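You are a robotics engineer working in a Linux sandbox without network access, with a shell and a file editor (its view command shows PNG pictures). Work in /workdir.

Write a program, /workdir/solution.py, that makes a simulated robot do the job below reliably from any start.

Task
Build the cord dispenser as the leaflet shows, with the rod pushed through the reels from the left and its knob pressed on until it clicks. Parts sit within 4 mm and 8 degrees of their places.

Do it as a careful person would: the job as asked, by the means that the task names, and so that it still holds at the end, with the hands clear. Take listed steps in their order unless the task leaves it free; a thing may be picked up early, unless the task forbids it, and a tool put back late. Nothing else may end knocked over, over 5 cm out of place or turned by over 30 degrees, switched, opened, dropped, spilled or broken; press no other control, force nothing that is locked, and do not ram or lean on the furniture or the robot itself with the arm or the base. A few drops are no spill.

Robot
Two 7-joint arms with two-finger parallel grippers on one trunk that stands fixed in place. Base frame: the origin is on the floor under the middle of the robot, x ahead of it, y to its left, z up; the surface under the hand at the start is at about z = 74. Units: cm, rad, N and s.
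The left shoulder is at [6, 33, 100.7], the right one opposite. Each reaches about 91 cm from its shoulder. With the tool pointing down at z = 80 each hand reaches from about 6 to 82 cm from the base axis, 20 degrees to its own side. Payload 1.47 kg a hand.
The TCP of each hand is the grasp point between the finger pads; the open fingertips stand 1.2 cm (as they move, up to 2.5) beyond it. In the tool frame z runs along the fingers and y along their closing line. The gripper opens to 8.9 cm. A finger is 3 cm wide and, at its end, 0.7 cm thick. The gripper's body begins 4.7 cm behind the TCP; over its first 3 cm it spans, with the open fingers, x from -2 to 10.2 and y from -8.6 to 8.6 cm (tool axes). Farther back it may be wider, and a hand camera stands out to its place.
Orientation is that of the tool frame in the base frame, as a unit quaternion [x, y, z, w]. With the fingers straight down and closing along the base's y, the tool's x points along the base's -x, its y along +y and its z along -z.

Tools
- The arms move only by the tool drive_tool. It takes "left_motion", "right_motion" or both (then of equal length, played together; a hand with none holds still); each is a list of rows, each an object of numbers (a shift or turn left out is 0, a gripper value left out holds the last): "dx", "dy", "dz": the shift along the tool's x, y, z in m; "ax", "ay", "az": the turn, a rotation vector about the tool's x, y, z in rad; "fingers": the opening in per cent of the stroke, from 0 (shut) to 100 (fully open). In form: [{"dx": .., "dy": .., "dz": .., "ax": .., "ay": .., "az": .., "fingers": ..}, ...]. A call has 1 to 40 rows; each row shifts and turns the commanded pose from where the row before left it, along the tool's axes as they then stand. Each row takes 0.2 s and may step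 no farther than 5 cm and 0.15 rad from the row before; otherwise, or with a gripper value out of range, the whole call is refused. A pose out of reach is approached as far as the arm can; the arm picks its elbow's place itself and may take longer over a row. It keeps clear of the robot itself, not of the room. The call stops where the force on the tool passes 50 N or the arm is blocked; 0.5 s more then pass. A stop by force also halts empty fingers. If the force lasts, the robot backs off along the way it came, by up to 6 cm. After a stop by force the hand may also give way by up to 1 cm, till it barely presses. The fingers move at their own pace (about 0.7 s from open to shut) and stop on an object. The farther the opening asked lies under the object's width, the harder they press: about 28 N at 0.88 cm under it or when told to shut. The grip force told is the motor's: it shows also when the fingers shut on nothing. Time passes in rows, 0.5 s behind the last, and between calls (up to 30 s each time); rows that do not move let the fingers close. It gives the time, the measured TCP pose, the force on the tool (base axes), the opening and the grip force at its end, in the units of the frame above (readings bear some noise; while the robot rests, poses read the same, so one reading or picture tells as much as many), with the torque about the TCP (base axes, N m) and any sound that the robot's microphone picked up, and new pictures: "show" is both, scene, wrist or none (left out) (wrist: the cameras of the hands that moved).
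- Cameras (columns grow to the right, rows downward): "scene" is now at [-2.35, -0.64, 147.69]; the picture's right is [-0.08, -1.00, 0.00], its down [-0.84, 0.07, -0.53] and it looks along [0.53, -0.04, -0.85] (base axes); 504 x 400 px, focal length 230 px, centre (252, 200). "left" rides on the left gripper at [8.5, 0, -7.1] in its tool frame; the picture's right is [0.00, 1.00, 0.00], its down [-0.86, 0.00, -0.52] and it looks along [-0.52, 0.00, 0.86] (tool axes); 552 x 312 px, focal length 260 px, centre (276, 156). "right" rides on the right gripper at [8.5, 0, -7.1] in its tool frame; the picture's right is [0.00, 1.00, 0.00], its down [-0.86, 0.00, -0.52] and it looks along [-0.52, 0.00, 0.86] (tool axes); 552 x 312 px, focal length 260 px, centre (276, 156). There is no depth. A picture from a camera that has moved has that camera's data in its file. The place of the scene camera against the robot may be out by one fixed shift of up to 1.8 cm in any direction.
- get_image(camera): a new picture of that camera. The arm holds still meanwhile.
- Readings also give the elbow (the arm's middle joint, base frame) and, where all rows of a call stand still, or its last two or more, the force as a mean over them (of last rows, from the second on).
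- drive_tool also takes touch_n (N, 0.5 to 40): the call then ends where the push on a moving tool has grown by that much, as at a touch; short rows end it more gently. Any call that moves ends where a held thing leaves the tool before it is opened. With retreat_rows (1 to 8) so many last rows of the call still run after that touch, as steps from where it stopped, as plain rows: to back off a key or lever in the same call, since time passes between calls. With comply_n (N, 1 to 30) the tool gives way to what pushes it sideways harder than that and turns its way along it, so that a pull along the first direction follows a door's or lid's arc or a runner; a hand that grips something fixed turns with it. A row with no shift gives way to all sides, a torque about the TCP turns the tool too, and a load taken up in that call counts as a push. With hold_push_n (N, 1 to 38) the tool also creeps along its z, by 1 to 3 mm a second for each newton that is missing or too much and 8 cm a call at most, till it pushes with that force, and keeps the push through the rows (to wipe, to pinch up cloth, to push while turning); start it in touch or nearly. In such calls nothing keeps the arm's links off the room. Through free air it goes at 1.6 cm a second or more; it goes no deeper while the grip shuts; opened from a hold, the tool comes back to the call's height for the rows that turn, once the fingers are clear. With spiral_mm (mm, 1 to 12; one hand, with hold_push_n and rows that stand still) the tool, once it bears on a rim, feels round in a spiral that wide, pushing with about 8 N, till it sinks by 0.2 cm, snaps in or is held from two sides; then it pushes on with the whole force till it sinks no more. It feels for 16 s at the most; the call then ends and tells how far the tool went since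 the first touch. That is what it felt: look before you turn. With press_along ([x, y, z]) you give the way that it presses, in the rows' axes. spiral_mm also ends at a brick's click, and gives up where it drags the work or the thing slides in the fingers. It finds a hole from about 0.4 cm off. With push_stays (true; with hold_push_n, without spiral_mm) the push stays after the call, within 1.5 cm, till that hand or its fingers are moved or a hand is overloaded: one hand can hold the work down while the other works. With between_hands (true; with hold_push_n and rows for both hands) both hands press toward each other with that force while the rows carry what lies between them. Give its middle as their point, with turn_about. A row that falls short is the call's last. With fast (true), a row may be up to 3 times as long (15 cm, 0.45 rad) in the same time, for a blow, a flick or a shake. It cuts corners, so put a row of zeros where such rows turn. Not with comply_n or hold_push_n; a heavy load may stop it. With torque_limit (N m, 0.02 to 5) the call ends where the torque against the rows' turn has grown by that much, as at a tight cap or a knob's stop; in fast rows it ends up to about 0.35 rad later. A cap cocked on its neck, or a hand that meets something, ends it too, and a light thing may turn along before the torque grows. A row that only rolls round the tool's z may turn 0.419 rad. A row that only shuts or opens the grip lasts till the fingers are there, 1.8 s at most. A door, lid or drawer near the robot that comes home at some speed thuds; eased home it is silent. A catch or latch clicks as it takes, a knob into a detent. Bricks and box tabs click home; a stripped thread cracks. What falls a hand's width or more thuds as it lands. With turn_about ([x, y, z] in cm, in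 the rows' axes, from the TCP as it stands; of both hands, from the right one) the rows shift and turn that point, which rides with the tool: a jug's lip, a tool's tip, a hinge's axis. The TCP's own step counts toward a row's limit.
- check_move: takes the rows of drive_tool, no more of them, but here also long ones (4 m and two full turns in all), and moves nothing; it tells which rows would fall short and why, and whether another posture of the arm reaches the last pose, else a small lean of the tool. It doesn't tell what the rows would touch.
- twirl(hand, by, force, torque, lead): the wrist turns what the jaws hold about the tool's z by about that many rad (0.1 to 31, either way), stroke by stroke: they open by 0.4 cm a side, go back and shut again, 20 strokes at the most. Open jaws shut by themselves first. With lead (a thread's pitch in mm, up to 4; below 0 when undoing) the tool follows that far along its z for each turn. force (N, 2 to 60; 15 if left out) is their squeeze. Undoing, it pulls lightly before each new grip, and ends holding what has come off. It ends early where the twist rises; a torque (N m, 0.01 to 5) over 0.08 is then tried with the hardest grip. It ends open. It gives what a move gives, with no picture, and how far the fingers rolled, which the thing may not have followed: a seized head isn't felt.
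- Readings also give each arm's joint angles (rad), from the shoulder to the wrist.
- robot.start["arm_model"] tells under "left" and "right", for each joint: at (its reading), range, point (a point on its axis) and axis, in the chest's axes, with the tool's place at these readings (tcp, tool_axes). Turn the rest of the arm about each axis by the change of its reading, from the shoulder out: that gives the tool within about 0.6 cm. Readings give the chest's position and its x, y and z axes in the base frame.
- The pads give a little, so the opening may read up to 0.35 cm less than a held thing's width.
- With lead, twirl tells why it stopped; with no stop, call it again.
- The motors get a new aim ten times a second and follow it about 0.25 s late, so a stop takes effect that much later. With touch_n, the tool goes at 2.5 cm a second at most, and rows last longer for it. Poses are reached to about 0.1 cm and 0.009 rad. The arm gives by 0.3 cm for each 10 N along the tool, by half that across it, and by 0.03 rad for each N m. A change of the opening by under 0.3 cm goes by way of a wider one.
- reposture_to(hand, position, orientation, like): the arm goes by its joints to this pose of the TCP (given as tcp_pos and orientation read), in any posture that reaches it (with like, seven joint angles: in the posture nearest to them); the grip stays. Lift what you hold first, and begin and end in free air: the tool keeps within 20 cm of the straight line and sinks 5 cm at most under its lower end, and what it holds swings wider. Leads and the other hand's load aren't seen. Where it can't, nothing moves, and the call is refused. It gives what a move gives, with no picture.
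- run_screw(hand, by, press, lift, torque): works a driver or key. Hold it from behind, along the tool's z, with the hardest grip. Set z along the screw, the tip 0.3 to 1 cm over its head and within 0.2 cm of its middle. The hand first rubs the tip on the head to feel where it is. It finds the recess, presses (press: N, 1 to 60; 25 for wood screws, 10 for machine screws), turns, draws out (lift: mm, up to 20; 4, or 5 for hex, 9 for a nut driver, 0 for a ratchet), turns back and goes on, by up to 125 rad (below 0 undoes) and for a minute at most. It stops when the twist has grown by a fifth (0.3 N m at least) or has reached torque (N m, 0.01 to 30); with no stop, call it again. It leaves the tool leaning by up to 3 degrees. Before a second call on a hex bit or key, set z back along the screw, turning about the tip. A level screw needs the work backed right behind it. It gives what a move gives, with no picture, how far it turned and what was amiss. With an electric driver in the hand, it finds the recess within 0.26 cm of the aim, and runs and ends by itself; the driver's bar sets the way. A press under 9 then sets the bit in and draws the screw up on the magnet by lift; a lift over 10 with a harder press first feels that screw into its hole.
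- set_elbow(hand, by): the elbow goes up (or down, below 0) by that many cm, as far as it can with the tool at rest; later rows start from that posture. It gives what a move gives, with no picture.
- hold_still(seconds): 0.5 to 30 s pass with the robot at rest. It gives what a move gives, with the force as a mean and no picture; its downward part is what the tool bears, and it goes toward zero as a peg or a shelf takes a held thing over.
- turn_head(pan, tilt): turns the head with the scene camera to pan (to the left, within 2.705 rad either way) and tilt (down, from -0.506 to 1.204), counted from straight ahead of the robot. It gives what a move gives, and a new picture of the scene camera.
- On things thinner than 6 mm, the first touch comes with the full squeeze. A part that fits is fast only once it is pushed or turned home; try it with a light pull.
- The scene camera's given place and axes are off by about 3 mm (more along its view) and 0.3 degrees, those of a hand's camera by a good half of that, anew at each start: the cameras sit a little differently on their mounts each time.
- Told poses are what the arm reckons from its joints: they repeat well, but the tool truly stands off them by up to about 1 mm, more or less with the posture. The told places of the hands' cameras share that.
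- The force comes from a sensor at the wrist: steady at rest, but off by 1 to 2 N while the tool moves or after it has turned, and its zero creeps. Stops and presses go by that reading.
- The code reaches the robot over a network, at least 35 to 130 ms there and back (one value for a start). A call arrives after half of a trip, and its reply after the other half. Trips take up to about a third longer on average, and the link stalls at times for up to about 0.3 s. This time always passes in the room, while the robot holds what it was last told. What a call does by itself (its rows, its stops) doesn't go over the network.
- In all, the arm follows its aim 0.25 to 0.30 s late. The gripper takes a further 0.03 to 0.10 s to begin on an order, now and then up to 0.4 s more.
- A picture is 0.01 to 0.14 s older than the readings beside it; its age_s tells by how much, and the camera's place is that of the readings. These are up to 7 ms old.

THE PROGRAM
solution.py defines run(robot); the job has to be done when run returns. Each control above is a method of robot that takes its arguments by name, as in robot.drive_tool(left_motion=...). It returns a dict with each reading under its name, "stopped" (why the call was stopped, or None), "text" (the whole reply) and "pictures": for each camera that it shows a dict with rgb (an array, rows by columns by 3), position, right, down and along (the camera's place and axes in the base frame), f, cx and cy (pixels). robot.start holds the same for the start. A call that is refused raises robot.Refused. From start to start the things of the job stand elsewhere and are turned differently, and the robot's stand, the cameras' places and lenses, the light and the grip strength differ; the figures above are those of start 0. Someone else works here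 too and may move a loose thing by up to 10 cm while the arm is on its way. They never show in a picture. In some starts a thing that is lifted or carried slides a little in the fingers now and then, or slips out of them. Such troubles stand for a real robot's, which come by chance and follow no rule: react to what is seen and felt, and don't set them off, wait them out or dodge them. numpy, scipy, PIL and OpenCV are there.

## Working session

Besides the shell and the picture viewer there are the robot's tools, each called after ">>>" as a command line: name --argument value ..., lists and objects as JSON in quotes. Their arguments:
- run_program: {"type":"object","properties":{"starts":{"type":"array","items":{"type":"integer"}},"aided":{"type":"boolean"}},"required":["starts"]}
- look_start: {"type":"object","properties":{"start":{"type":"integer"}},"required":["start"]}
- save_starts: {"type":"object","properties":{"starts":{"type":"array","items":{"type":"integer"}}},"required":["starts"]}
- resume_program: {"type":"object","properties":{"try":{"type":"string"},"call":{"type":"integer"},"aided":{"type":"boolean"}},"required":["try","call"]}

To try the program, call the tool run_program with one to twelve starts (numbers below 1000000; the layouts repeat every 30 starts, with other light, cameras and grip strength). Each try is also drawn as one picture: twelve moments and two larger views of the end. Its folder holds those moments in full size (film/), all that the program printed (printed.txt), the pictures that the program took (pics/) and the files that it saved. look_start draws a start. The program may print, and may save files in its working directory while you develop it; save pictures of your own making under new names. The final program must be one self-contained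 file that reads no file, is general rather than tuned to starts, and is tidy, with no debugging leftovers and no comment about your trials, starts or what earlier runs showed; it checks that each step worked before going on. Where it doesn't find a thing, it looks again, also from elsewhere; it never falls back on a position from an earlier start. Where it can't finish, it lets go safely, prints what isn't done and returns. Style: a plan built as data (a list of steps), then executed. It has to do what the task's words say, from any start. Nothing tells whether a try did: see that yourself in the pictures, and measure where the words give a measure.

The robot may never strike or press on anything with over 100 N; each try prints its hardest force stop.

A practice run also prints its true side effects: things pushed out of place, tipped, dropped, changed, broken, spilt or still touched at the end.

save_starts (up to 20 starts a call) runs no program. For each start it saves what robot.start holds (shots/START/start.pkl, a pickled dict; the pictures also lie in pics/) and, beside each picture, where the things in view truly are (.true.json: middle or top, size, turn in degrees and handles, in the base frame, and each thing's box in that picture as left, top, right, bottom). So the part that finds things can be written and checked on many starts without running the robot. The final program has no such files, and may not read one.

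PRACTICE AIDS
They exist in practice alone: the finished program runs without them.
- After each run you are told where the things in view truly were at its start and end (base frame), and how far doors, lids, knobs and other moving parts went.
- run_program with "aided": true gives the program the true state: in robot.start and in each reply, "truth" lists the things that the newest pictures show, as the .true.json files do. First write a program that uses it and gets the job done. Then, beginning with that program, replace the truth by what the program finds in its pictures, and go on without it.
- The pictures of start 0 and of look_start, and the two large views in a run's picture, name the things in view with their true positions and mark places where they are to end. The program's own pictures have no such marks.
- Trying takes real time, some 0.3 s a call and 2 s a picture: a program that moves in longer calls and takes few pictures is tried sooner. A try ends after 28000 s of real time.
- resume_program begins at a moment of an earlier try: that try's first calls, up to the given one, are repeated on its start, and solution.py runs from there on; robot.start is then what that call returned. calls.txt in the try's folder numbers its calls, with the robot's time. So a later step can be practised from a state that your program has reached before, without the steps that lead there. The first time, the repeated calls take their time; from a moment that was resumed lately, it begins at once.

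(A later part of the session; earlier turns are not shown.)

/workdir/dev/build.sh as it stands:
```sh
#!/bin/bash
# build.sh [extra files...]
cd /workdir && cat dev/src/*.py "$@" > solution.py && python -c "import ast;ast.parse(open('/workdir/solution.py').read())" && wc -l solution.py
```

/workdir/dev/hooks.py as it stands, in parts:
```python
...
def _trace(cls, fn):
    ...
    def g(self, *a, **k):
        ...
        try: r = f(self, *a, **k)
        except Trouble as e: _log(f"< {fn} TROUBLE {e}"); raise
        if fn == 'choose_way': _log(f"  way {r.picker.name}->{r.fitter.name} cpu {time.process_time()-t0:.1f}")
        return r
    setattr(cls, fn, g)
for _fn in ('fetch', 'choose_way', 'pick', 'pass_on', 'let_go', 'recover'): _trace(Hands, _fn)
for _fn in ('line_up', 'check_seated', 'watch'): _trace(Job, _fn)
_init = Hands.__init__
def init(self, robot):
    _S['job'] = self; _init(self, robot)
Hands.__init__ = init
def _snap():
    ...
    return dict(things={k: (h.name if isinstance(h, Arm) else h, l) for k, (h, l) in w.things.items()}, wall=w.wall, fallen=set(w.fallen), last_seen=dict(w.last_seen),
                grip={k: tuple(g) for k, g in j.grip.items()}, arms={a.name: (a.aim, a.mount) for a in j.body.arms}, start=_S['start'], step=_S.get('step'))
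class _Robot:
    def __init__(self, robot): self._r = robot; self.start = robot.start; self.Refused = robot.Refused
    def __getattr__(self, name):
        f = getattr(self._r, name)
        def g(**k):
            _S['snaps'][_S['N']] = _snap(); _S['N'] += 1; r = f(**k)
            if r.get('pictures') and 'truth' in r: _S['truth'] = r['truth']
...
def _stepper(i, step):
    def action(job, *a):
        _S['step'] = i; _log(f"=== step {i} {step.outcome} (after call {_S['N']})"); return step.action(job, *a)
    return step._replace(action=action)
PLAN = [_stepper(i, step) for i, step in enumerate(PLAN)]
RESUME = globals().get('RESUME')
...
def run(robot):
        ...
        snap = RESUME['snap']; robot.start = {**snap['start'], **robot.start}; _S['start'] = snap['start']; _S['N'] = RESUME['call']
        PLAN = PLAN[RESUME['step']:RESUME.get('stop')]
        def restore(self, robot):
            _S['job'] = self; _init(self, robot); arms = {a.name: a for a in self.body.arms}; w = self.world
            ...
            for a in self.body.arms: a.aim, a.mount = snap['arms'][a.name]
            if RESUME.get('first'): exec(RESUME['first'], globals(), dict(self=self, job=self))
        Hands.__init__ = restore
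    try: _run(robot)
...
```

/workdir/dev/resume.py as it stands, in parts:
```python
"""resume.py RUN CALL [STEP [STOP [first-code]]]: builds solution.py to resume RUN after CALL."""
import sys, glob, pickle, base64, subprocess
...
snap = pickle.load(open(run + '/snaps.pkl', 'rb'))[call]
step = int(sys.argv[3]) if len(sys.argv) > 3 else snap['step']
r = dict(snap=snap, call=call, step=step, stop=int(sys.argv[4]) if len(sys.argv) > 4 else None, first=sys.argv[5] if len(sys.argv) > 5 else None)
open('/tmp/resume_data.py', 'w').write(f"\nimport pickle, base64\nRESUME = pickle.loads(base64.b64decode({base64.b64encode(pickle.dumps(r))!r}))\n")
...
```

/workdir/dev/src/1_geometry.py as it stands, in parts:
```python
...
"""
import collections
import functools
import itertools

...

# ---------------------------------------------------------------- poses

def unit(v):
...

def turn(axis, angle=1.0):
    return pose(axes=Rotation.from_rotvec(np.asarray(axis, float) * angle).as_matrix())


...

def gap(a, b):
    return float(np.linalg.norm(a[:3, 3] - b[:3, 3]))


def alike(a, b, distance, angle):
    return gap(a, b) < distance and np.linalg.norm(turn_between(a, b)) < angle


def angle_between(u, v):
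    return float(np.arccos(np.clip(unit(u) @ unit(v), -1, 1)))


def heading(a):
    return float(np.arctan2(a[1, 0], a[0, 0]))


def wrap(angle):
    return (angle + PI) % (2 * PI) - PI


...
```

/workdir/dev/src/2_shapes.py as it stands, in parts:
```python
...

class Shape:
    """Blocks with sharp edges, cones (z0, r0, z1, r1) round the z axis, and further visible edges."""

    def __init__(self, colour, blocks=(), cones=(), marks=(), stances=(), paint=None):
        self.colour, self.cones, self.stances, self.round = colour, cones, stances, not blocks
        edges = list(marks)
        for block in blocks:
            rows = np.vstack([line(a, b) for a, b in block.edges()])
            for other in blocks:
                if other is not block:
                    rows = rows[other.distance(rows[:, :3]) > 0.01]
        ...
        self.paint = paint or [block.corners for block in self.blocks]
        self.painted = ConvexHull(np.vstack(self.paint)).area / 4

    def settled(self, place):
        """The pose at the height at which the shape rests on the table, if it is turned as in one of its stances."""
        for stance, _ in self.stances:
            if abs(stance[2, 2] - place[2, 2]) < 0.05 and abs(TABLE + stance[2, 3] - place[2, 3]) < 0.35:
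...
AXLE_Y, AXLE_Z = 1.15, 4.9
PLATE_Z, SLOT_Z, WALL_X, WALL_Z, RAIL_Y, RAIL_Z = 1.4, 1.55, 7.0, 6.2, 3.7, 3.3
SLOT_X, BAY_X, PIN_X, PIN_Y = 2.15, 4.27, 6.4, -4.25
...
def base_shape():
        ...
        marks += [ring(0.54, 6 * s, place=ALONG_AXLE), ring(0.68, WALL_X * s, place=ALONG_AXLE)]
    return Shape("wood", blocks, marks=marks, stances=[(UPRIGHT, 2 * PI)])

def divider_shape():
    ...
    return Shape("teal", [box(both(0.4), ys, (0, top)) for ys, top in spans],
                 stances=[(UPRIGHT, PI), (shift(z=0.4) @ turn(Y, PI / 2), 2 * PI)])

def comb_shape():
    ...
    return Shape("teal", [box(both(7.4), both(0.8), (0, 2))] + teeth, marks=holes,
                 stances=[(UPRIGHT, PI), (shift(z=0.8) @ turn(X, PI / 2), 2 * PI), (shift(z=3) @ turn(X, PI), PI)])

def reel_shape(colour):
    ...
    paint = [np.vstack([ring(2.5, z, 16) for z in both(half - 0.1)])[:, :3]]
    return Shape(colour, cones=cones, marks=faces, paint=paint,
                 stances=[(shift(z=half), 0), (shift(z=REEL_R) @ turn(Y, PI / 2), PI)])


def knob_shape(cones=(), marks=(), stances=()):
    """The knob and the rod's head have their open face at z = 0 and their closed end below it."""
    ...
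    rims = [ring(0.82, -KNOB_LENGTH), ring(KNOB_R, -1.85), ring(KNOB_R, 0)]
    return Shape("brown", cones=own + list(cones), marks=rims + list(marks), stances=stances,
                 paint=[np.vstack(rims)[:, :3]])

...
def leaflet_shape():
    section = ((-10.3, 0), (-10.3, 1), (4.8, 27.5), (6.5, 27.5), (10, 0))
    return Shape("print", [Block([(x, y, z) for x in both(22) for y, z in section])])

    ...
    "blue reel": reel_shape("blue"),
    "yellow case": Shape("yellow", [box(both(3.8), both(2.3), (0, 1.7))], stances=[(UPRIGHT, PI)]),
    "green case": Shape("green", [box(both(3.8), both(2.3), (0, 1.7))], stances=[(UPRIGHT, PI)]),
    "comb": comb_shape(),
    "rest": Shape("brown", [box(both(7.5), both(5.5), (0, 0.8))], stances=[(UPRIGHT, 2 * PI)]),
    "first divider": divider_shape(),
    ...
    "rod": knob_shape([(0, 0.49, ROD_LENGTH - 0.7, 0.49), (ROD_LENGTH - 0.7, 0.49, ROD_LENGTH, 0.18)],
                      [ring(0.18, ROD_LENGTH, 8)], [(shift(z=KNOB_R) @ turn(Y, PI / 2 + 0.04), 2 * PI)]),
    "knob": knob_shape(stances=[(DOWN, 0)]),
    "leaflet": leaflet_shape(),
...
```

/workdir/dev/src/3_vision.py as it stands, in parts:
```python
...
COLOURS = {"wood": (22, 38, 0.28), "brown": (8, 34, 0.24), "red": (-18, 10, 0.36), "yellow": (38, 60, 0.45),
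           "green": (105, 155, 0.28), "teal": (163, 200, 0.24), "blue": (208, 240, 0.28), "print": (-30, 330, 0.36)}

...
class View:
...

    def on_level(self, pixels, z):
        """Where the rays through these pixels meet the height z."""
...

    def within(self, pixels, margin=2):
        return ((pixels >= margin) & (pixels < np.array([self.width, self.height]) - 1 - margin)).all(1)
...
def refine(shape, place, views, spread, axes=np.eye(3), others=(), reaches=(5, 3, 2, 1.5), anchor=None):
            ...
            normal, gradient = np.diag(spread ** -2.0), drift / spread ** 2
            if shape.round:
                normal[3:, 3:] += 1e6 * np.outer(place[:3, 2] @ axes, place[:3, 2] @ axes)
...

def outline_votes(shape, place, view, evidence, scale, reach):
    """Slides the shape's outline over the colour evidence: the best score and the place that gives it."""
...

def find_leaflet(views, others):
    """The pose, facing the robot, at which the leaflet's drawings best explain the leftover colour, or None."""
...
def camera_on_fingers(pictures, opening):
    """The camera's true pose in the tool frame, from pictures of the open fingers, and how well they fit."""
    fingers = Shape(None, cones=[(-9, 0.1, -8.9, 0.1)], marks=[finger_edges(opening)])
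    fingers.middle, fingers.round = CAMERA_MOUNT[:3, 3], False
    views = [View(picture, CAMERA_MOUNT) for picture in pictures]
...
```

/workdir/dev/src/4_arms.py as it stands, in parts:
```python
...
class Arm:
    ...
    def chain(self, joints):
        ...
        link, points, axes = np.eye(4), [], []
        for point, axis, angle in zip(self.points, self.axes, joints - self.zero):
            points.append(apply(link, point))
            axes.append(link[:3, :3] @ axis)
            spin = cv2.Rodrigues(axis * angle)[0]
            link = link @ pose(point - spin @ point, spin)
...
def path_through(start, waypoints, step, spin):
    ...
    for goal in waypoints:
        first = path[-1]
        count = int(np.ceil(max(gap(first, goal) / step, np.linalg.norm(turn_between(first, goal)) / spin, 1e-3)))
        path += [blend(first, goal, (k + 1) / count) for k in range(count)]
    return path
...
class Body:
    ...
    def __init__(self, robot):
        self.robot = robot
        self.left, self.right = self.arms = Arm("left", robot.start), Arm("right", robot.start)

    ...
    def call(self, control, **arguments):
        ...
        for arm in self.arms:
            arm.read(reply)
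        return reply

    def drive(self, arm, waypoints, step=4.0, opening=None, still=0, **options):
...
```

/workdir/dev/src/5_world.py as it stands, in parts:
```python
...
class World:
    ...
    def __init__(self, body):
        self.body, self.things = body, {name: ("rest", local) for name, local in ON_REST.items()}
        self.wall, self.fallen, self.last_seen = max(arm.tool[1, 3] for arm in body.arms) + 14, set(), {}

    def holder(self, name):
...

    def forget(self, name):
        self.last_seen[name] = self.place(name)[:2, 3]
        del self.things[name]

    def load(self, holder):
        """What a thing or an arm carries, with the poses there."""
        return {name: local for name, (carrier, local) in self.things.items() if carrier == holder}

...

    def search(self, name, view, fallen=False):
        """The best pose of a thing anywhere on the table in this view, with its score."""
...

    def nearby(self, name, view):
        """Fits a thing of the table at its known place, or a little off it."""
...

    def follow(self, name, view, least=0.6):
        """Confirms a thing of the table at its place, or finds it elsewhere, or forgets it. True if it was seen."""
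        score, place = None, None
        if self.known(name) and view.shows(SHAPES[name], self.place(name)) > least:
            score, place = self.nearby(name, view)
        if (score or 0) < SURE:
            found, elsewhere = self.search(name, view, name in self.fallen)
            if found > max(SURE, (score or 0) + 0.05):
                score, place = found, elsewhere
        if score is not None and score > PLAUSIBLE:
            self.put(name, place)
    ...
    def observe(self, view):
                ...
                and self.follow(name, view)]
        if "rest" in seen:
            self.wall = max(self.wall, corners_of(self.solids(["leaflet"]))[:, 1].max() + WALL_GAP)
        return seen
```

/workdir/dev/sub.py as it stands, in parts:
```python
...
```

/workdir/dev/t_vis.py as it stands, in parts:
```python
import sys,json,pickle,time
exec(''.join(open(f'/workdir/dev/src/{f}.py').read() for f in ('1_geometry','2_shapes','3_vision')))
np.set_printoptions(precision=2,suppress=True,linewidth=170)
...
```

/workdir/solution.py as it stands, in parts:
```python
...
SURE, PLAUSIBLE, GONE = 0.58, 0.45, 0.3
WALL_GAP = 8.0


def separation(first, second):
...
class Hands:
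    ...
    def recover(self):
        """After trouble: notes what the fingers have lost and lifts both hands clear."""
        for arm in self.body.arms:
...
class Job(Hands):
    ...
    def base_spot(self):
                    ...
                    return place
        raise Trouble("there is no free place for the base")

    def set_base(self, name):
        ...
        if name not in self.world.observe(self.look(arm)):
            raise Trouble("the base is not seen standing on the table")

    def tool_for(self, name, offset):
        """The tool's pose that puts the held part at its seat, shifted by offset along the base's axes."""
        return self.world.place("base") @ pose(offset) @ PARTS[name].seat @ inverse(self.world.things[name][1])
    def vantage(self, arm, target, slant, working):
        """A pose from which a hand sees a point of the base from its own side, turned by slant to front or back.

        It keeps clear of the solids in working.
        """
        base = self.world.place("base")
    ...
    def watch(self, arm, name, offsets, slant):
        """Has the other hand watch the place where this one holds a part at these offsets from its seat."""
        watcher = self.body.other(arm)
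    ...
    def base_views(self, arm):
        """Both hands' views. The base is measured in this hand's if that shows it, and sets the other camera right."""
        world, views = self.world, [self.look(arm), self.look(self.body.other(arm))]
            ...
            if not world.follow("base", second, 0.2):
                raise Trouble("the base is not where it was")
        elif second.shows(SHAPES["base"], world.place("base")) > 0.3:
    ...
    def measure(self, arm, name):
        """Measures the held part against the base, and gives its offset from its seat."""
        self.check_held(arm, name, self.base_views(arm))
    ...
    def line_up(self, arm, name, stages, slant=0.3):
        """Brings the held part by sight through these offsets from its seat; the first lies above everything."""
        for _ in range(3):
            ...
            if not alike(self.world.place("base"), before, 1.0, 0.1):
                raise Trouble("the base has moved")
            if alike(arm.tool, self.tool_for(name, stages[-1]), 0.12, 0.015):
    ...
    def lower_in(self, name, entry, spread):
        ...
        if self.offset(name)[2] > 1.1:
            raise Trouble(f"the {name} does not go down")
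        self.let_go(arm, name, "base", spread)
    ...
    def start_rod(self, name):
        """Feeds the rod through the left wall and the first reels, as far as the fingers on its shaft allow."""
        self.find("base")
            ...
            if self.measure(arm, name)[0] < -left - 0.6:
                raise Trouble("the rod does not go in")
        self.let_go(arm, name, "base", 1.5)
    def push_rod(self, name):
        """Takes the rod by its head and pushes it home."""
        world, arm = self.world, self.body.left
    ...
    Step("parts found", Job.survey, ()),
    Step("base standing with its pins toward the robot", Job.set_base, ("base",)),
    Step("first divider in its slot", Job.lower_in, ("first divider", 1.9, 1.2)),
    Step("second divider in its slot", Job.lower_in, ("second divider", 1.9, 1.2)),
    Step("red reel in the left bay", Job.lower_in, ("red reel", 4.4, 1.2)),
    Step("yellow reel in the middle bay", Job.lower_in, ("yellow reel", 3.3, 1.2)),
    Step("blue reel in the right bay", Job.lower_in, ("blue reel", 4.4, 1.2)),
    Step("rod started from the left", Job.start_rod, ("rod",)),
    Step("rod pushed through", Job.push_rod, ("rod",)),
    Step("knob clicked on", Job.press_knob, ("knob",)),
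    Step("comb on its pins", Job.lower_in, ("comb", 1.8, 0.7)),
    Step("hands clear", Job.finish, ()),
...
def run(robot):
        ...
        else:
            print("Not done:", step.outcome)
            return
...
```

```bash
cd /workdir && cp -r dev/src dev/src_v1 && cat > /tmp/e2.py <<'E'
exec(open('/workdir/dev/sub.py').read())
sub('1_geometry', 'import collections\n', 'import collections\nimport contextlib\n')
between('1_geometry', 'def angle_between', 'def heading', '')
sub('1_geometry', '''def gap(a, b):''', '''def angle(a, b):
    return float(np.linalg.norm(turn_between(a, b)))


def gap(a, b):''')
sub('1_geometry', '''def alike(a, b, distance, angle):
    return gap(a, b) < distance and np.linalg.norm(turn_between(a, b)) < angle''', '''def alike(a, b, distance, swing):
    return gap(a, b) < distance and angle(a, b) < swing''')
sub('1_geometry', '''def turn(axis, angle=1.0):
    return pose(axes=Rotation.from_rotvec(np.asarray(axis, float) * angle).as_matrix())''', '''def turn(axis, by=1.0):
    return pose(axes=cv2.Rodrigues(np.asarray(axis, float) * by)[0])''')
sub('1_geometry', '''def wrap(angle):
    return (angle + PI) % (2 * PI) - PI''', '''def wrap(yaw):
    return (yaw + PI) % (2 * PI) - PI''')
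# shapes
between('2_shapes', 'class Shape:', '        edges = list(marks)', '''class Shape:
    """Blocks with sharp edges, cones (z0, r0, z1, r1) round the z axis, and further visible edges.

    paint holds the convex pieces that bear its colour, stances its poses on the table (the usual one first)
    and period the turn about its z after which it looks the same (0 if it is round).
    """

    def __init__(self, colour, blocks=(), cones=(), marks=(), paint=None, stances=(np.eye(4),), period=0.0):
        self.colour, self.cones, self.stances, self.period = colour, cones, stances, period
''')
sub('2_shapes', '''        self.painted = ConvexHull(np.vstack(self.paint)).area / 4
''', '''        self.painted = ConvexHull(np.vstack(self.paint)).area / 4
        self.paint_middle = np.vstack(self.paint).mean(0)
''')
sub('2_shapes', 'for stance, _ in self.stances:', 'for stance in self.stances:')
sub('2_shapes', 'PLATE_Z, SLOT_Z, WALL_X, WALL_Z, RAIL_Y, RAIL_Z = 1.4, 1.55,', 'BEVEL_Z, FLOOR_Z, WALL_X, WALL_Z, RAIL_Y, RAIL_Z = 1.4, 1.6,')
sub('2_shapes', 'PLATE_Z', 'BEVEL_Z', 0)
sub('2_shapes', 'marks=marks, stances=[(UPRIGHT, 2 * PI)])', 'marks=marks, period=2 * PI)')
sub('2_shapes', 'stances=[(UPRIGHT, PI), (shift(z=0.4) @ turn(Y, PI / 2), 2 * PI)])', 'stances=[UPRIGHT, shift(z=0.4) @ turn(Y, PI / 2)], period=PI)')
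sub('2_shapes', 'stances=[(UPRIGHT, PI), (shift(z=0.8) @ turn(X, PI / 2), 2 * PI), (shift(z=3) @ turn(X, PI), PI)])', 'stances=[UPRIGHT, shift(z=0.8) @ turn(X, PI / 2)], period=PI)')
sub('2_shapes', '''marks=faces, paint=paint,
                 stances=[(shift(z=half), 0), (shift(z=REEL_R) @ turn(Y, PI / 2), PI)])''', 'marks=faces, paint=paint, stances=[shift(z=half)])')
sub('2_shapes', 'def knob_shape(cones=(), marks=(), stances=()):', 'def knob_shape(cones, marks, stances):')
sub('2_shapes', 'cones=own + list(cones), marks=rims + list(marks), stances=stances,\n                 paint=[np.vstack(rims)[:, :3]])', 'cones=own + cones, marks=rims + marks, paint=[np.vstack(rims)[:, :3]], stances=stances)')
sub('2_shapes', 'for y, z in section])])', 'for y, z in section])], period=2 * PI)')
sub('2_shapes', '(0, 1.7))], stances=[(UPRIGHT, PI)])', '(0, 1.7))], period=PI)', 0)
sub('2_shapes', '(0, 0.8))], stances=[(UPRIGHT, 2 * PI)])', '(0, 0.8))], period=2 * PI)')
sub('2_shapes', '[(shift(z=KNOB_R) @ turn(Y, PI / 2 + 0.04), 2 * PI)]),', '[shift(z=KNOB_R) @ turn(Y, PI / 2 + 0.04)]),')
sub('2_shapes', 'knob_shape(stances=[(DOWN, 0)]),', 'knob_shape([], [ring(0.52, 0)], [DOWN, shift(z=KNOB_R) @ turn(Y, PI / 2)]),')
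# vision
sub('3_vision', '"blue": (208, 240, 0.28), "print": (-30, 330, 0.36)}', '"blue": (208, 240, 0.28), "print": (-30, 330, 0.36),\n           "dark brown": (10, 25, 0.24)}')
between('3_vision', '    def on_level(', '    def within(', '''    def ray(self, pixel):
        return unit(self.camera[:3, :3] @ np.r_[(pixel - self.centre) / self.focal, 1])

    def on_level(self, pixel, z):
        """Where the ray through a pixel meets the height z."""
        ray = self.ray(pixel)
        return self.eye + ray * (z - self.eye[2]) / min(ray[2], -0.02)

    def scale_at(self, point):
        """Pixels per cm."""
        return self.focal / np.linalg.norm(point - self.eye)

''')
sub('3_vision', '            if shape.round:', '            if not shape.period:')
between('3_vision', 'def outline_votes(', 'def find_leaflet(', '''class Patches:
    """The patches of a colour in a view that none of the given solids explains."""

    def __init__(self, view, colour, solids, scale):
        free = view.open & view.uncovered(solids)
        mask = view.mask(colour) * free
        self.view, self.scale = view, scale
        self.evidence = cv2.resize(np.where(free, mask, 0.3).astype(np.float32), None, fx=scale, fy=scale,
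                                   interpolation=cv2.INTER_AREA)
        _, _, stats, centres = cv2.connectedComponentsWithStats((mask > 0.5).astype(np.uint8))
        self.areas, self.centres = stats[1:, cv2.CC_STAT_AREA], centres[1:]

    def sized_like(self, shape):
        """The middles of the patches over the table, those nearest to the shape's size first."""
        found = []
        for area, centre in zip(self.areas, self.centres):
            spot = self.view.on_level(centre, TABLE + 1.5)
            share = area / self.view.scale_at(spot) ** 2 / shape.painted
            if 0.1 < share < 12 and all(a < v < b for v, (a, b) in zip(spot, TABLE_AREA)):
                found.append((abs(np.log(share)), centre))
        return [centre for _, centre in sorted(found, key=first)]

    def vote(self, shape, place, reach):
        """Slides the shape's outline by up to reach cm: the best score and the pixel of the paint's middle there."""
        middle = apply(place, shape.paint_middle)
        pixel, inside = self.view.project(middle[None])[0], self.view.draw(place, shape.paint, self.scale)
        if inside.sum() < 6:
            return -1.0, pixel
        x, y, w, h = cv2.boundingRect(inside)
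        rim, reach = max(2, int(0.12 * np.sqrt(inside.sum()))), int(reach * self.view.scale_at(middle) * self.scale) + 1
        inside = np.pad(inside[y:y + h, x:x + w], rim)
        band = cv2.dilate(inside, np.ones((2 * rim + 1,) * 2, np.uint8)) - inside
        template = (inside / inside.sum() - 0.6 * band / band.sum()).astype(np.float32)
        pad = reach + rim
        window = cv2.copyMakeBorder(self.evidence, *[pad] * 4, cv2.BORDER_CONSTANT)[y:y + h + 2 * pad, x:x + w + 2 * pad]
        _, score, _, best = cv2.minMaxLoc(cv2.matchTemplate(window, template, cv2.TM_CCORR))
        return score, pixel + (np.array(best) - reach) / self.scale


def centred(shape, attitude, point):
    """The pose with this attitude that has the middle of the shape's paint at the point."""
    return pose(point - apply(attitude, shape.paint_middle)) @ attitude


def distinct(shape, scored, keep):
    """The best poses, of which no two are alike."""
    chosen = []
    for _, place in sorted(scored, key=first, reverse=True):
        if len(chosen) == keep:
            break
        swings = [angle(place, p) if shape.period else np.linalg.norm(place[:3, 2] - p[:3, 2]) for p in chosen]
        if all(gap(place, p) > 2 or swing > 0.45 for p, swing in zip(chosen, swings)):
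            chosen.append(place)
    return chosen


def standing_poses(shape, view, others):
    """Rough poses of a shape in its usual stance on the table."""
    patches, stance = Patches(view, shape.colour, others, 0.5 if shape.radius > 5 else 1.0), shape.stances[0]
    height, found = TABLE + apply(stance, shape.paint_middle)[2], []
    for centre, yaw in itertools.product(patches.sized_like(shape)[:5], np.arange(0, shape.period or 0.1, PI / 18)):
        place = centred(shape, turn(Z, yaw) @ stance, view.on_level(centre, height))
        score, pixel = patches.vote(shape, place, min(0.6 * shape.radius, 5))
        if score > 0.15:
            found.append((score, centred(shape, place, view.on_level(pixel, height))))
    return distinct(shape, found, 4)


def crossing(views, pixels):
    """The point nearest to the rays through one pixel of each view, and how far they miss it."""
    across = [np.eye(3) - np.outer(ray, ray) for ray in map(View.ray, views, pixels)]
    point = np.linalg.solve(sum(across) + 1e-9 * np.eye(3), sum(a @ view.eye for a, view in zip(across, views)))
    return point, np.linalg.norm(across[0] @ (point - views[0].eye))


@functools.cache
def attitudes(shape):
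    """Turns of a shape that cover all its looks."""
    count = 110 if shape.period else int(17 * max(3, shape.radius) ** 2)
    turns = []
    for k in range(count):
        tipped = turn(Z, k * PI * (3 - np.sqrt(5))) @ turn(Y, np.arccos(1 - (2 * k + 1) / count))
        turns += [tipped @ turn(Z, roll) for roll in np.arange(0, shape.period or 0.1, PI / 9)]
    return turns


def tumbled_poses(shape, views, lookalikes):
    """Rough poses of a shape in any attitude, from the patches of its colour that two views share."""
    colour = "dark brown" if shape.colour == "brown" else shape.colour
    patches = [Patches(view, colour, lookalikes, 0.5 if shape.radius > 3 and shape.painted > 8 else 1.0) for view in views]

    def by_colour(place, reach):
        scores, pixels = zip(*[patch.vote(shape, place, reach) for patch in patches])
        point, miss = crossing(views, pixels)
        return np.mean(scores) - 0.2 * miss, centred(shape, place, point)

    def by_edges(score, place):
        for view in views:
            _, _, offsets, strength = edge_matches(shape.outline(apply(inverse(place), view.eye))[::2], place, view, 4)
            score += 0.5 * np.mean(strength / (1 + (offsets / 3) ** 2))
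        return score, place

    def wriggled(place):
        best = by_edges(*by_colour(place, 0.4))
        for step, axis in itertools.product((0.16, -0.16, 0.07, -0.07), (X, Y, Z)):
            tried = centred(shape, turn(axis, step) @ best[1], apply(best[1], shape.paint_middle))
            best = max(best, by_edges(*by_colour(tried, 0.4)), key=first)
        return best

    points, found = [], []
    for pixels in sorted_pairs(*[patch.sized_like(shape)[:6] for patch in patches]):
        point, miss = crossing(views, pixels)
        if (miss < 0.5 + 0.1 * shape.radius and TABLE - 1 < point[2] < TABLE + 11
                and all(np.linalg.norm(point - other) > 2 for other in points)):
            points.append(point)
    for point in points[:3]:
        places = [centred(shape, attitude, point) for attitude in attitudes(shape)]
        votes = [by_colour(place, 0.3 * np.sqrt(shape.painted)) for place in places
                 if -1.5 < apply(place, shape.corners)[:, 2].min() - TABLE and apply(place, shape.middle)[2] < TABLE + 11]
        least = max(0.1, 0.7 * max(map(first, votes), default=0))
        found += [by_edges(*vote) for vote in votes if vote[0] > least]
    return distinct(shape, [wriggled(place) for place in distinct(shape, found, 16)], 12)


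def sorted_pairs(some, others):
    """All pairs from two lists, those from their beginnings first."""
    return [(a, b) for _, a, b in sorted(((i + j, a, b) for i, a in enumerate(some) for j, b in enumerate(others)), key=first)]


''')
sub('3_vision', 'fingers.middle, fingers.round = CAMERA_MOUNT[:3, 3], False', 'fingers.middle = CAMERA_MOUNT[:3, 3]')
sub('3_vision', 'marks=[finger_edges(opening)])', 'marks=[finger_edges(opening)], period=PI)')
sub('1_geometry', '''# ---------------------------------------------------------------- poses
''', '''def first(pair):
    return pair[0]


# ---------------------------------------------------------------- poses
''')
# arms
sub('4_arms', 'for point, axis, angle in zip(self.points, self.axes, joints - self.zero):', 'for point, axis, change in zip(self.points, self.axes, joints - self.zero):')
sub('4_arms', 'cv2.Rodrigues(axis * angle)[0]', 'cv2.Rodrigues(axis * change)[0]')
sub('4_arms', 'np.linalg.norm(turn_between(first, goal)) / spin', 'angle(last, goal) / spin')
sub('4_arms', '''        first = path[-1]
        count = int(np.ceil(max(gap(first, goal)''', '''        last = path[-1]
        count = int(np.ceil(max(gap(last, goal)''')
sub('4_arms', 'blend(first, goal,', 'blend(last, goal,')
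sub('4_arms', '''        self.robot = robot
        self.left''', '''        self.robot, self.sounds = robot, []
        self.left''')
sub('4_arms', '''            arm.read(reply)
        return reply''', '''            arm.read(reply)
        self.sounds.append(str(reply.get("heard", "")))
        return reply''')
# world
sub('5_world', '''        self.wall, self.fallen, self.last_seen = max(arm.tool[1, 3] for arm in body.arms) + 14, set(), {}
''', '''        self.wall, self.front = max(arm.tool[1, 3] for arm in body.arms) + 14, 40.0
        self.fallen, self.last_seen = set(), {}
''')
sub('5_world', '''    def forget(self, name):
        self.last_seen[name] = self.place(name)[:2, 3]
        del self.things[name]
''', '''    def forget(self, name):
        """Drops a thing's place. If it did not stand on the table, it may now lie in any attitude."""
        if self.holder(name) is not None:
            self.fallen.add(name)
        self.last_seen[name] = self.place(name)
        del self.things[name]
''')
between('5_world', '    def search(', '    def nearby(', '''    def search(self, name, view):
        """The best pose of a thing that stands on the table in this view, near its known place if it has one."""
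        shape, best = SHAPES[name], (0.0, None)
        for guess in standing_poses(shape, view, self.solids([name])):
            if not self.known(name) or gap(guess, self.place(name)) < 14:
                score, place = self.fit(name, guess, [view])
                if (score or 0) > best[0] and view.shows(shape, place) > 0.6:
                    best = (score, place)
        return best

    def locate(self, name, views, hints):
        """The best pose of a thing in any attitude in two views, with its score; hints are poses worth trying."""
        shape, fits = SHAPES[name], [(0.0, None)]
        kin = {shape.colour, "print"} | ({"brown"} if shape.colour == "wood" else set())
        apart = [other for other in self.things if SHAPES[other].colour not in kin or other == "rest" != name != "base"]
        lookalikes = [(self.place(other), SHAPES[other].blocks) for other in self.things
                      if self.known(other) and other not in apart]
        for guess in hints + tumbled_poses(shape, views, lookalikes):
            score, place = self.fit(name, guess, views, LOOSE, reaches=(6, 4, 3, 2, 1.5))
            solid = [(place, shape.blocks)]
            height = lowest(solid) - TABLE
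            floating = min(height, separation(solid, self.solids([name]))) if height > 0.4 else 0
            fits.append(((score or 0) - 0.3 * max(0, -height - 0.2, floating - 0.4), place))
        return max(fits, key=first)

''')
between('5_world', '    def follow(', '        if score is not None and score > PLAUSIBLE', '''    def follow(self, name, view, least=0.6):
        """Confirms a thing of the table at its place, or finds it elsewhere, or forgets it. True if it was seen."""
        score, place = None, None
        if self.known(name) and view.shows(SHAPES[name], self.place(name)) > least:
            score, place = self.nearby(name, view)
        if (score or 0) < SURE and (name == "base" or name not in self.fallen):
            found, elsewhere = self.search(name, view)
            if found > max(SURE, (score or 0) + 0.05):
                score, place = found, elsewhere
''')
sub('5_world', '''        if "rest" in seen:
            self.wall = max(self.wall, corners_of(self.solids(["leaflet"]))[:, 1].max() + WALL_GAP)
        return seen
''', '''        if "rest" in seen:
            corners = corners_of(self.solids(["leaflet", *self.fallen]))
            self.wall, self.front = max(self.wall, corners[:, 1].max() + WALL_GAP), min(self.front, corners[:, 0].min())
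        return seen

    def open_spots(self, name, near, wanted):
        """Points of the table well away from its edges: first those with the wanted room round them, near a point."""
        spots = np.array([(x, y, TABLE + 0.7) for x in np.arange(self.front + 6, 70, 3)
                          for y in np.arange(-36, self.wall - 19, 3)])
        room = np.min([block.distance(apply(inverse(place), spots))
                       for place, blocks in self.solids([name]) for block in blocks], axis=0)
        cost = 0.15 * np.linalg.norm(spots[:, :2] - near[:2], axis=1) - np.minimum(room, wanted)
        return spots[cost.argsort(), :2]
''')
E
python /tmp/e2.py && cat > dev/src/6_grips.py <<'E'


# ---------------------------------------------------------------- grips and seats

Grip = collections.namedtuple("Grip", "tool width")
Part = collections.namedtuple("Part", "seat likenesses grips helps pinches")


def grips(tips, approach, closing, width, senses=(1, -1)):
    """Tool poses in a part's frame, with the middle of the fingertips at tips."""
    z = unit(approach)
    origin = np.asarray(tips) - z * fingertip(width)
    return [Grip(pose(origin, np.column_stack([np.cross(s * closing, z), s * closing, z])), width) for s in senses]


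HALF_TURNS = [UPRIGHT, turn(Z, PI)]
SPINS = [turn(Z, spin) for spin in np.arange(24) * PI / 12]
BY_HEAD = grips((0.9, 0, -2.1), X, Y, 2 * KNOB_R, [1])[0]


def pinches_across(z, width):
    return [((0, 0, z), spin[:3, 0], width) for spin in SPINS[:12]]


def divider_part(x):
    helps = [grip for s in (1, -1) for grip in grips((0.22 * s, 0, 1.85), s * X, Z, 3.7)]
    pinches = [((0, 0, 1.85), Y, 5.7)] + [((0, y, 1.85), axis, width) for y in (0, 1.6, -1.6)
                                          for axis, width in ((X, 0.8), (Z, 3.7))]
    return Part(shift(x, AXLE_Y, FLOOR_Z), HALF_TURNS, grips((0, 0, 2.2), -Z, Y, 5.7), helps, pinches)


def reel_part(x):
    helps = [grip for s in (1, -1) for grip in grips((0, 0, 1.25 * s), s * Z, X, 2 * REEL_R)]
    return Part(shift(x, AXLE_Y, REEL_Z) @ turn(Y, PI / 2), SPINS + [spin @ DOWN for spin in SPINS],
                grips((0.8, 0, 0), X, Y, 2 * REEL_R), helps, [((0, 0, 0), Z, REEL_W)] + pinches_across(0, 2 * REEL_R))


# Each part's seat in the base, the turns that leave it alike, the grips that fit it, the grips with which
# the other hand can pass it on, and the pinches (middle, closing line, width) that can lift it from anywhere.
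PARTS = {
    "base": Part(UPRIGHT, [UPRIGHT], grips((0, AXLE_Y, 1.9), -Z, Y, 2 * RAIL_Y), [], []),
    "first divider": divider_part(SLOT_X),
    "second divider": divider_part(-SLOT_X),
    "red reel": reel_part(-BAY_X),
    "yellow reel": reel_part(0),
    "blue reel": reel_part(BAY_X),
    "rod": Part(shift(-WALL_X) @ ALONG_AXLE, SPINS,
                grips((1, 0, 6), X + 0.27 * Z, Y, 1.0, [1]) + grips((0.62, 0, 6), X, Y, 1.0, [1]), [],
                [pinch for z in (3.5, 6, 8.5) for pinch in pinches_across(z, 1.0)]),
    "knob": Part(shift(WALL_X) @ ALONG_AXLE @ DOWN, SPINS,
                 grips((-0.8, 0, -1.05), Z - 0.47 * X, Y, 2 * KNOB_R, [1]) + grips((-0.9, 0, -2.1), -X, Y, 2 * KNOB_R, [-1]),
                 [], [((0, 0, -1.1), Z, KNOB_LENGTH)] + pinches_across(-1.0, 2 * KNOB_R)),
    "comb": Part(shift(0, PIN_Y, FLOOR_Z), HALF_TURNS, grips((0, 0, 1.8), -Z, Y, 1.6),
                 [grip for s in (1, -1) for x in (4.2, -4.2) for grip in grips((x, 0.6 * s, 1.5), s * Y, Z, 3.0)],
                 [((x, 0, 1.5), axis, width) for x in (0, 2.2, -2.2, 4.2, -4.2) for axis, width in ((Y, 1.6), (Z, 3.0))]),
}
E
python - <<'E'
exec(''.join(open(f).read() for f in sorted(__import__('glob').glob('/workdir/dev/src/[1-6]*.py'))))
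np.set_printoptions(precision=2,suppress=True)
for n in ('knob','rod'):
    for g in PARTS[n].grips+([BY_HEAD] if n=='rod' else []):
        t=PARTS[n].seat@g.tool; print(n,'tcp',t[:3,3],'x',t[:3,0],'z',t[:3,2])
E
```

```text
knob tcp [10.3   1.15  5.16] x [-0.43  0.    0.91] z [-0.91  0.   -0.43]
knob tcp [9.1  1.15 6.48] x [1. 0. 0.] z [ 0.  0. -1.]
rod tcp [-1.65  1.15  6.29] x [-0.97  0.   -0.26] z [ 0.26  0.   -0.97]
rod tcp [-1.    1.15  6.76] x [-1.  0. -0.] z [ 0.  0. -1.]
rod tcp [-9.1   1.15  6.48] x [-1.  0. -0.] z [ 0.  0. -1.]
```

```bash
cd /workdir && cat > /tmp/e3.py <<'E'
exec(open('/workdir/dev/sub.py').read())
between('5_world', '        kin = {', '        for guess in hints', '''        lookalikes = [(self.place(other), SHAPES[other].blocks) for other in self.things if self.known(other) and (
            name == "base" if other == "rest" else SHAPES[other].colour in (shape.colour, "print"))]
''')
E
python /tmp/e3.py; cat > dev/src/7_hands.py <<'E'


# ---------------------------------------------------------------- moving and looking

CRUISE = TABLE + 9.5
HOVER = 8.0
DETOURS = ((0, 0, 0), (5, 0, 0), (0, 6, 0), (10, 0, 0), (0, 0, 8), (0, 13, 0), (16, 0, 0), (10, 0, 10))
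SEARCH_SPOTS = ((42, 14), (42, -16), (58, 14), (58, -16), (32, 8), (34, -12), (44, -36), (60, -34), (62, 0))


class Scout:
    """Moves the hands through free air and finds things with their cameras."""

    def __init__(self, robot):
        self.body = Body(robot)
        self.world = World(self.body)
        self.surveyed = False

    def loaded(self, arm, tool, opening=None):
        """The solids of a hand at this pose, with what it carries."""
        solids = [(tool, hand_blocks(round(opening or arm.opening, 1)))]
        for name, local in self.world.load(arm).items():
            solids.append((tool @ local, SHAPES[name].blocks))
        return solids

    def cruise(self, arm, goal):
        """The height that a hand keeps on its way: an empty one above everything, a load just above what is near."""
        held = list(self.world.load(arm))
        if not held:
            return CRUISE
        track = np.linspace(arm.aim[:2, 3], goal[:2, 3], 12)
        corners = corners_of(self.world.solids(held + ["leaflet"]))
        near = np.linalg.norm(corners[:, None, :2] - track, axis=2).min(1) < SHAPES[held[0]].radius + 9
        return 1.5 + corners[near, 2].max(initial=TABLE)

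    def route(self, arm, goal, joints, opening):
        """Waypoints to the goal that pass over everything, the wrist turning the way that its joints allow.

        None if the other hand is in the way.
        """
        held, other, cruise = list(self.world.load(arm)), self.body.other(arm), self.cruise(arm, goal)
        count = int(max(gap(arm.aim, goal) / 5, np.abs(joints - arm.joints).max() / 0.3)) + 1
        shares = np.arange(count + 1) / count
        plain = [pose(blend(arm.aim, goal, s)[:3, 3], arm.chain(arm.joints + s * (joints - arm.joints))[0][:3, :3])
                 for s in shares]
        plain[0], plain[-1] = arm.aim, goal
        routes = []
        for inward, outward, up in DETOURS:
            tools, room, apart = [], 2.0, 2.0
            for share, tool in zip(shares, plain):
                aside = inward * unit((self.world.front + 6 - tool[0, 3], 6 * arm.side - tool[1, 3], 0.1))
                tool = pose((aside + (0, outward * arm.side, up)) * min(1, 2 * np.sin(PI * share))) @ tool
                tool = shift(z=max(0, cruise - lowest(self.loaded(arm, tool, opening)))) @ tool
                tools.append(tool)
                if share > 0:
                    solids = self.loaded(arm, tool, opening)
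                    room = min(room, self.world.room(solids, held) + (share == 1))
                    apart = min(apart, separation(solids, self.loaded(other, other.tool)) - (share < 1))
            if apart > 0.3:
                routes.append((min(room, apart), tools))
                if min(room, apart) > 1.4:
                    break
        return max(routes, key=first)[1] if routes else None

    def travel(self, arm, goal, opening=None, firm=False):
        """Goes to a pose in free air and arrives with the elbow up. Unless firm, the other hand may be sent aside."""
        joints = arm.solve(goal)
        if joints is None:
            raise Trouble(f"a pose is out of the {arm.name} hand's reach")
        if gap(arm.aim, goal) > 3 or np.abs(joints - arm.joints).max() > 0.5:
            route = self.route(arm, goal, joints, opening)
            if route is None and not firm:
                self.park(self.body.other(arm))
                route = self.route(arm, goal, joints, opening)
            if route is None:
                raise Trouble("the hands are in each other's way")
            self.body.drive(arm, route, opening=opening)
            above = arm.solve(route[-1])
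            if above is not None and (np.abs(above - arm.joints).max() > 0.45 or gap(arm.tool, route[-1]) > 1):
                self.body.reposture(arm, route[-1], above)
        self.body.move(arm, goal, opening=opening, still=1)

    def descend(self, arm, goal, slack=0.0):
        """A straight move that backs off from an unexpected touch, unless that comes within slack of the goal."""
        start = arm.aim
        if self.body.drive(arm, [goal], step=0.5, still=1, touch_n=5)["stopped"]:
            if gap(arm.tool, goal) > slack:
                self.body.drive(arm, [start])
                raise Trouble(f"the {arm.name} hand met something on its way")
            self.body.drive(arm, [arm.aim @ shift(z=-0.15)])

    def park(self, arm):
        goal = shift(36, 21 if arm.side > 0 else -30, TABLE + 24) @ turn(Z, -arm.side * PI / 2) @ DOWN
        if gap(arm.tool, goal) > 2:
            self.travel(arm, goal, None if self.world.load(arm) else STROKE, firm=True)

    def look(self, arm):
        return self.world.view(arm, self.body.robot.get_image(camera=arm.name)["pictures"][arm.name])

    def look_from(self, arm, tool):
        self.travel(arm, tool, STROKE)
        view = self.look(arm)
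        self.world.observe(view)
        return view

    def free_arm(self, spot):
        """The empty hand that is better placed for a spot."""
        return min(self.body.arms, key=lambda arm: (bool(self.world.load(arm)), -arm.side * spot[1]))

    @staticmethod
    def overhead(arm, x, y):
        """The pose from which the camera looks straight down on the table round this point."""
        tool = shift(x + 3.6, y, TABLE + 27) @ DOWN @ turn(Y, 0.54)
        if arm.solve(tool) is None:
            tool = shift(x - 3.6, y, TABLE + 27) @ turn(Z, PI) @ DOWN @ turn(Y, 0.54)
        return tool

    def close_ups(self, arm, point, bearing):
        """Up to two poses from which the camera sees a point from near by, if possible from opposite sides."""
        tools, joints = [], arm.joints
        for swing, lean in ((0, 0.45), (PI, 0.45), (PI / 2, 0.45), (-PI / 2, 0.45), (0, 0)):
            out, options = apply(turn(Z, bearing + swing) @ turn(Y, lean), Z), []
            for roll in SPINS[::3]:
                tool = frame(point + 23 * out, -out, roll[:3, 0]) @ inverse(arm.mount)
                if tool[2, 2] < -0.7 and self.world.room([(tool, hand_blocks(STROKE))]) > 2:
                    if (posture := arm.solve(tool)) is not None:
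                        options.append((np.abs(posture - joints).sum(), tool, posture))
            if options and len(tools) < 2:
                _, tool, joints = min(options, key=first)
                tools.append(tool)
        return tools

    def survey(self):
        """Calibrates the hand cameras and finds what is on the table."""
        start, views, world = self.body.robot.start, [], self.world
        for arm in self.body.arms:
            arm.mount = camera_on_fingers([start["pictures"][arm.name]], arm.opening)[0]
            views.append(world.view(arm, start["pictures"][arm.name]))
        for view in views:
            world.observe(view)
        leaflet = find_leaflet(views, world.solids())
        if leaflet is not None:
            for name, place in world.load(None).items():
                if SHAPES["leaflet"].blocks[0].distance(apply(inverse(leaflet), place[None, :3, 3] + Z)) < 0:
                    del world.things[name]
            world.put("leaflet", leaflet)
        middle = world.place("base")[0, 3] - 5 if world.known("base") else 44
        for arm in self.body.arms:
            self.travel(arm, self.overhead(arm, np.clip(middle, 38, 56), 17 if arm.side > 0 else -21), STROKE)
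            picture = self.body.robot.get_image(camera=arm.name)["pictures"][arm.name]
            arm.mount = camera_on_fingers([start["pictures"][arm.name], picture], arm.opening)[0]
            world.observe(world.view(arm, picture))
        self.surveyed = True
        for name in PARTS:
            self.find(name)

    def is_surveyed(self):
        return self.surveyed

    def find(self, name):
        """Looks over the table until the part's place is known: first in its usual stance, then in any attitude."""
        world, spots = self.world, list(SEARCH_SPOTS)
        if name in world.last_seen:
            last = apply(world.last_seen[name], SHAPES[name].middle)[:2]
            spots = [last] + sorted(spots, key=lambda spot: np.linalg.norm(last - spot))
        for thorough, spot in itertools.product((True,) if name in world.fallen else (False, True), spots):
            if world.known(name):
                return
            arm, (x, y) = self.free_arm(spot), np.clip(spot, (32, -38), (62, 14))
            views = [self.look_from(arm, self.overhead(arm, x, y + aside)) for aside in ((-6, 6) if thorough else (0,))]
            if thorough and not world.known(name):
                self.hunt(name, views)
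        if not world.known(name):
            raise Trouble(f"the {name} is nowhere to be seen")

    def hunt(self, name, views):
        """Seeks a part in any attitude in two views from afar, and makes sure of it from near by."""
        world = self.world
        hints = [world.last_seen[name]] if name in world.last_seen else []
        if world.known("base"):
            hints.append(world.place("base") @ PARTS[name].seat)
        score, place = world.locate(name, views, hints)
        if score < GONE:
            return
        middle = apply(place, SHAPES[name].paint_middle)
        arm = self.free_arm(middle)
        tools = self.close_ups(arm, middle, np.arctan2(place[1, 2], place[0, 2]))
        if len(tools) == 2:
            score, place = world.locate(name, [self.look_from(arm, tool) for tool in tools], hints + [place])
        if score > PLAUSIBLE:
            world.fallen.add(name)
            world.set_down(name, place)


# ---------------------------------------------------------------- picking, passing and putting down

Way = collections.namedtuple("Way", "likeness picker pick opening fitter grip")


def wide(grip):
    return min(grip.width + 2.2, STROKE)


class Hands(Scout):
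    """Gets parts from where they lie into the right grip."""

    def __init__(self, robot):
        super().__init__(robot)
        self.grip, self.way, self.missed = {}, {}, []

    def pick_posture(self, arm, name, tool, width):
        """What it costs to take a part with the tool at this pose, the opening for it and the wrist's angle.

        None where it can't be done.
        """
        if tool[2, 2] > -0.66 or lowest([(tool, hand_blocks(width))]) < TABLE + 0.05:
            return None
        for play in (2.2, 1.0):
            opening = min(width + play, STROKE)
            hands = [(tool @ shift(z=-back), hand_blocks(opening)) for back in (0, 2, 4, HOVER)]
            room = self.world.room(hands + [(tool, hand_blocks(width))], [name])
            if room > 0.08 and lowest(hands) > TABLE:
                break
        else:
            return None
        low, high = arm.solve(tool), arm.solve(tool @ shift(z=-HOVER))
        if low is None or high is None or np.abs(low - high).max() > 1:
            return None
        misses = sum(alike(tool, other, 1.5, 0.35) for other in self.missed)
        cost = 3 / (0.5 + min(room, 2.5)) + 2 * (2.2 - play) + 6 * (1 + tool[2, 2]) + 4 * abs(tool[2, 1]) + 4 * misses
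        return cost + 0.2 * abs(low[6]) - 0.03 * arm.side * tool[1, 3], opening, low[6]

    def fit_posture(self, arm, name, grip, base):
        """What it costs to seat a part in this grip with the wrist and the camera on the arm's own side."""
        tool = base @ PARTS[name].seat @ grip.tool
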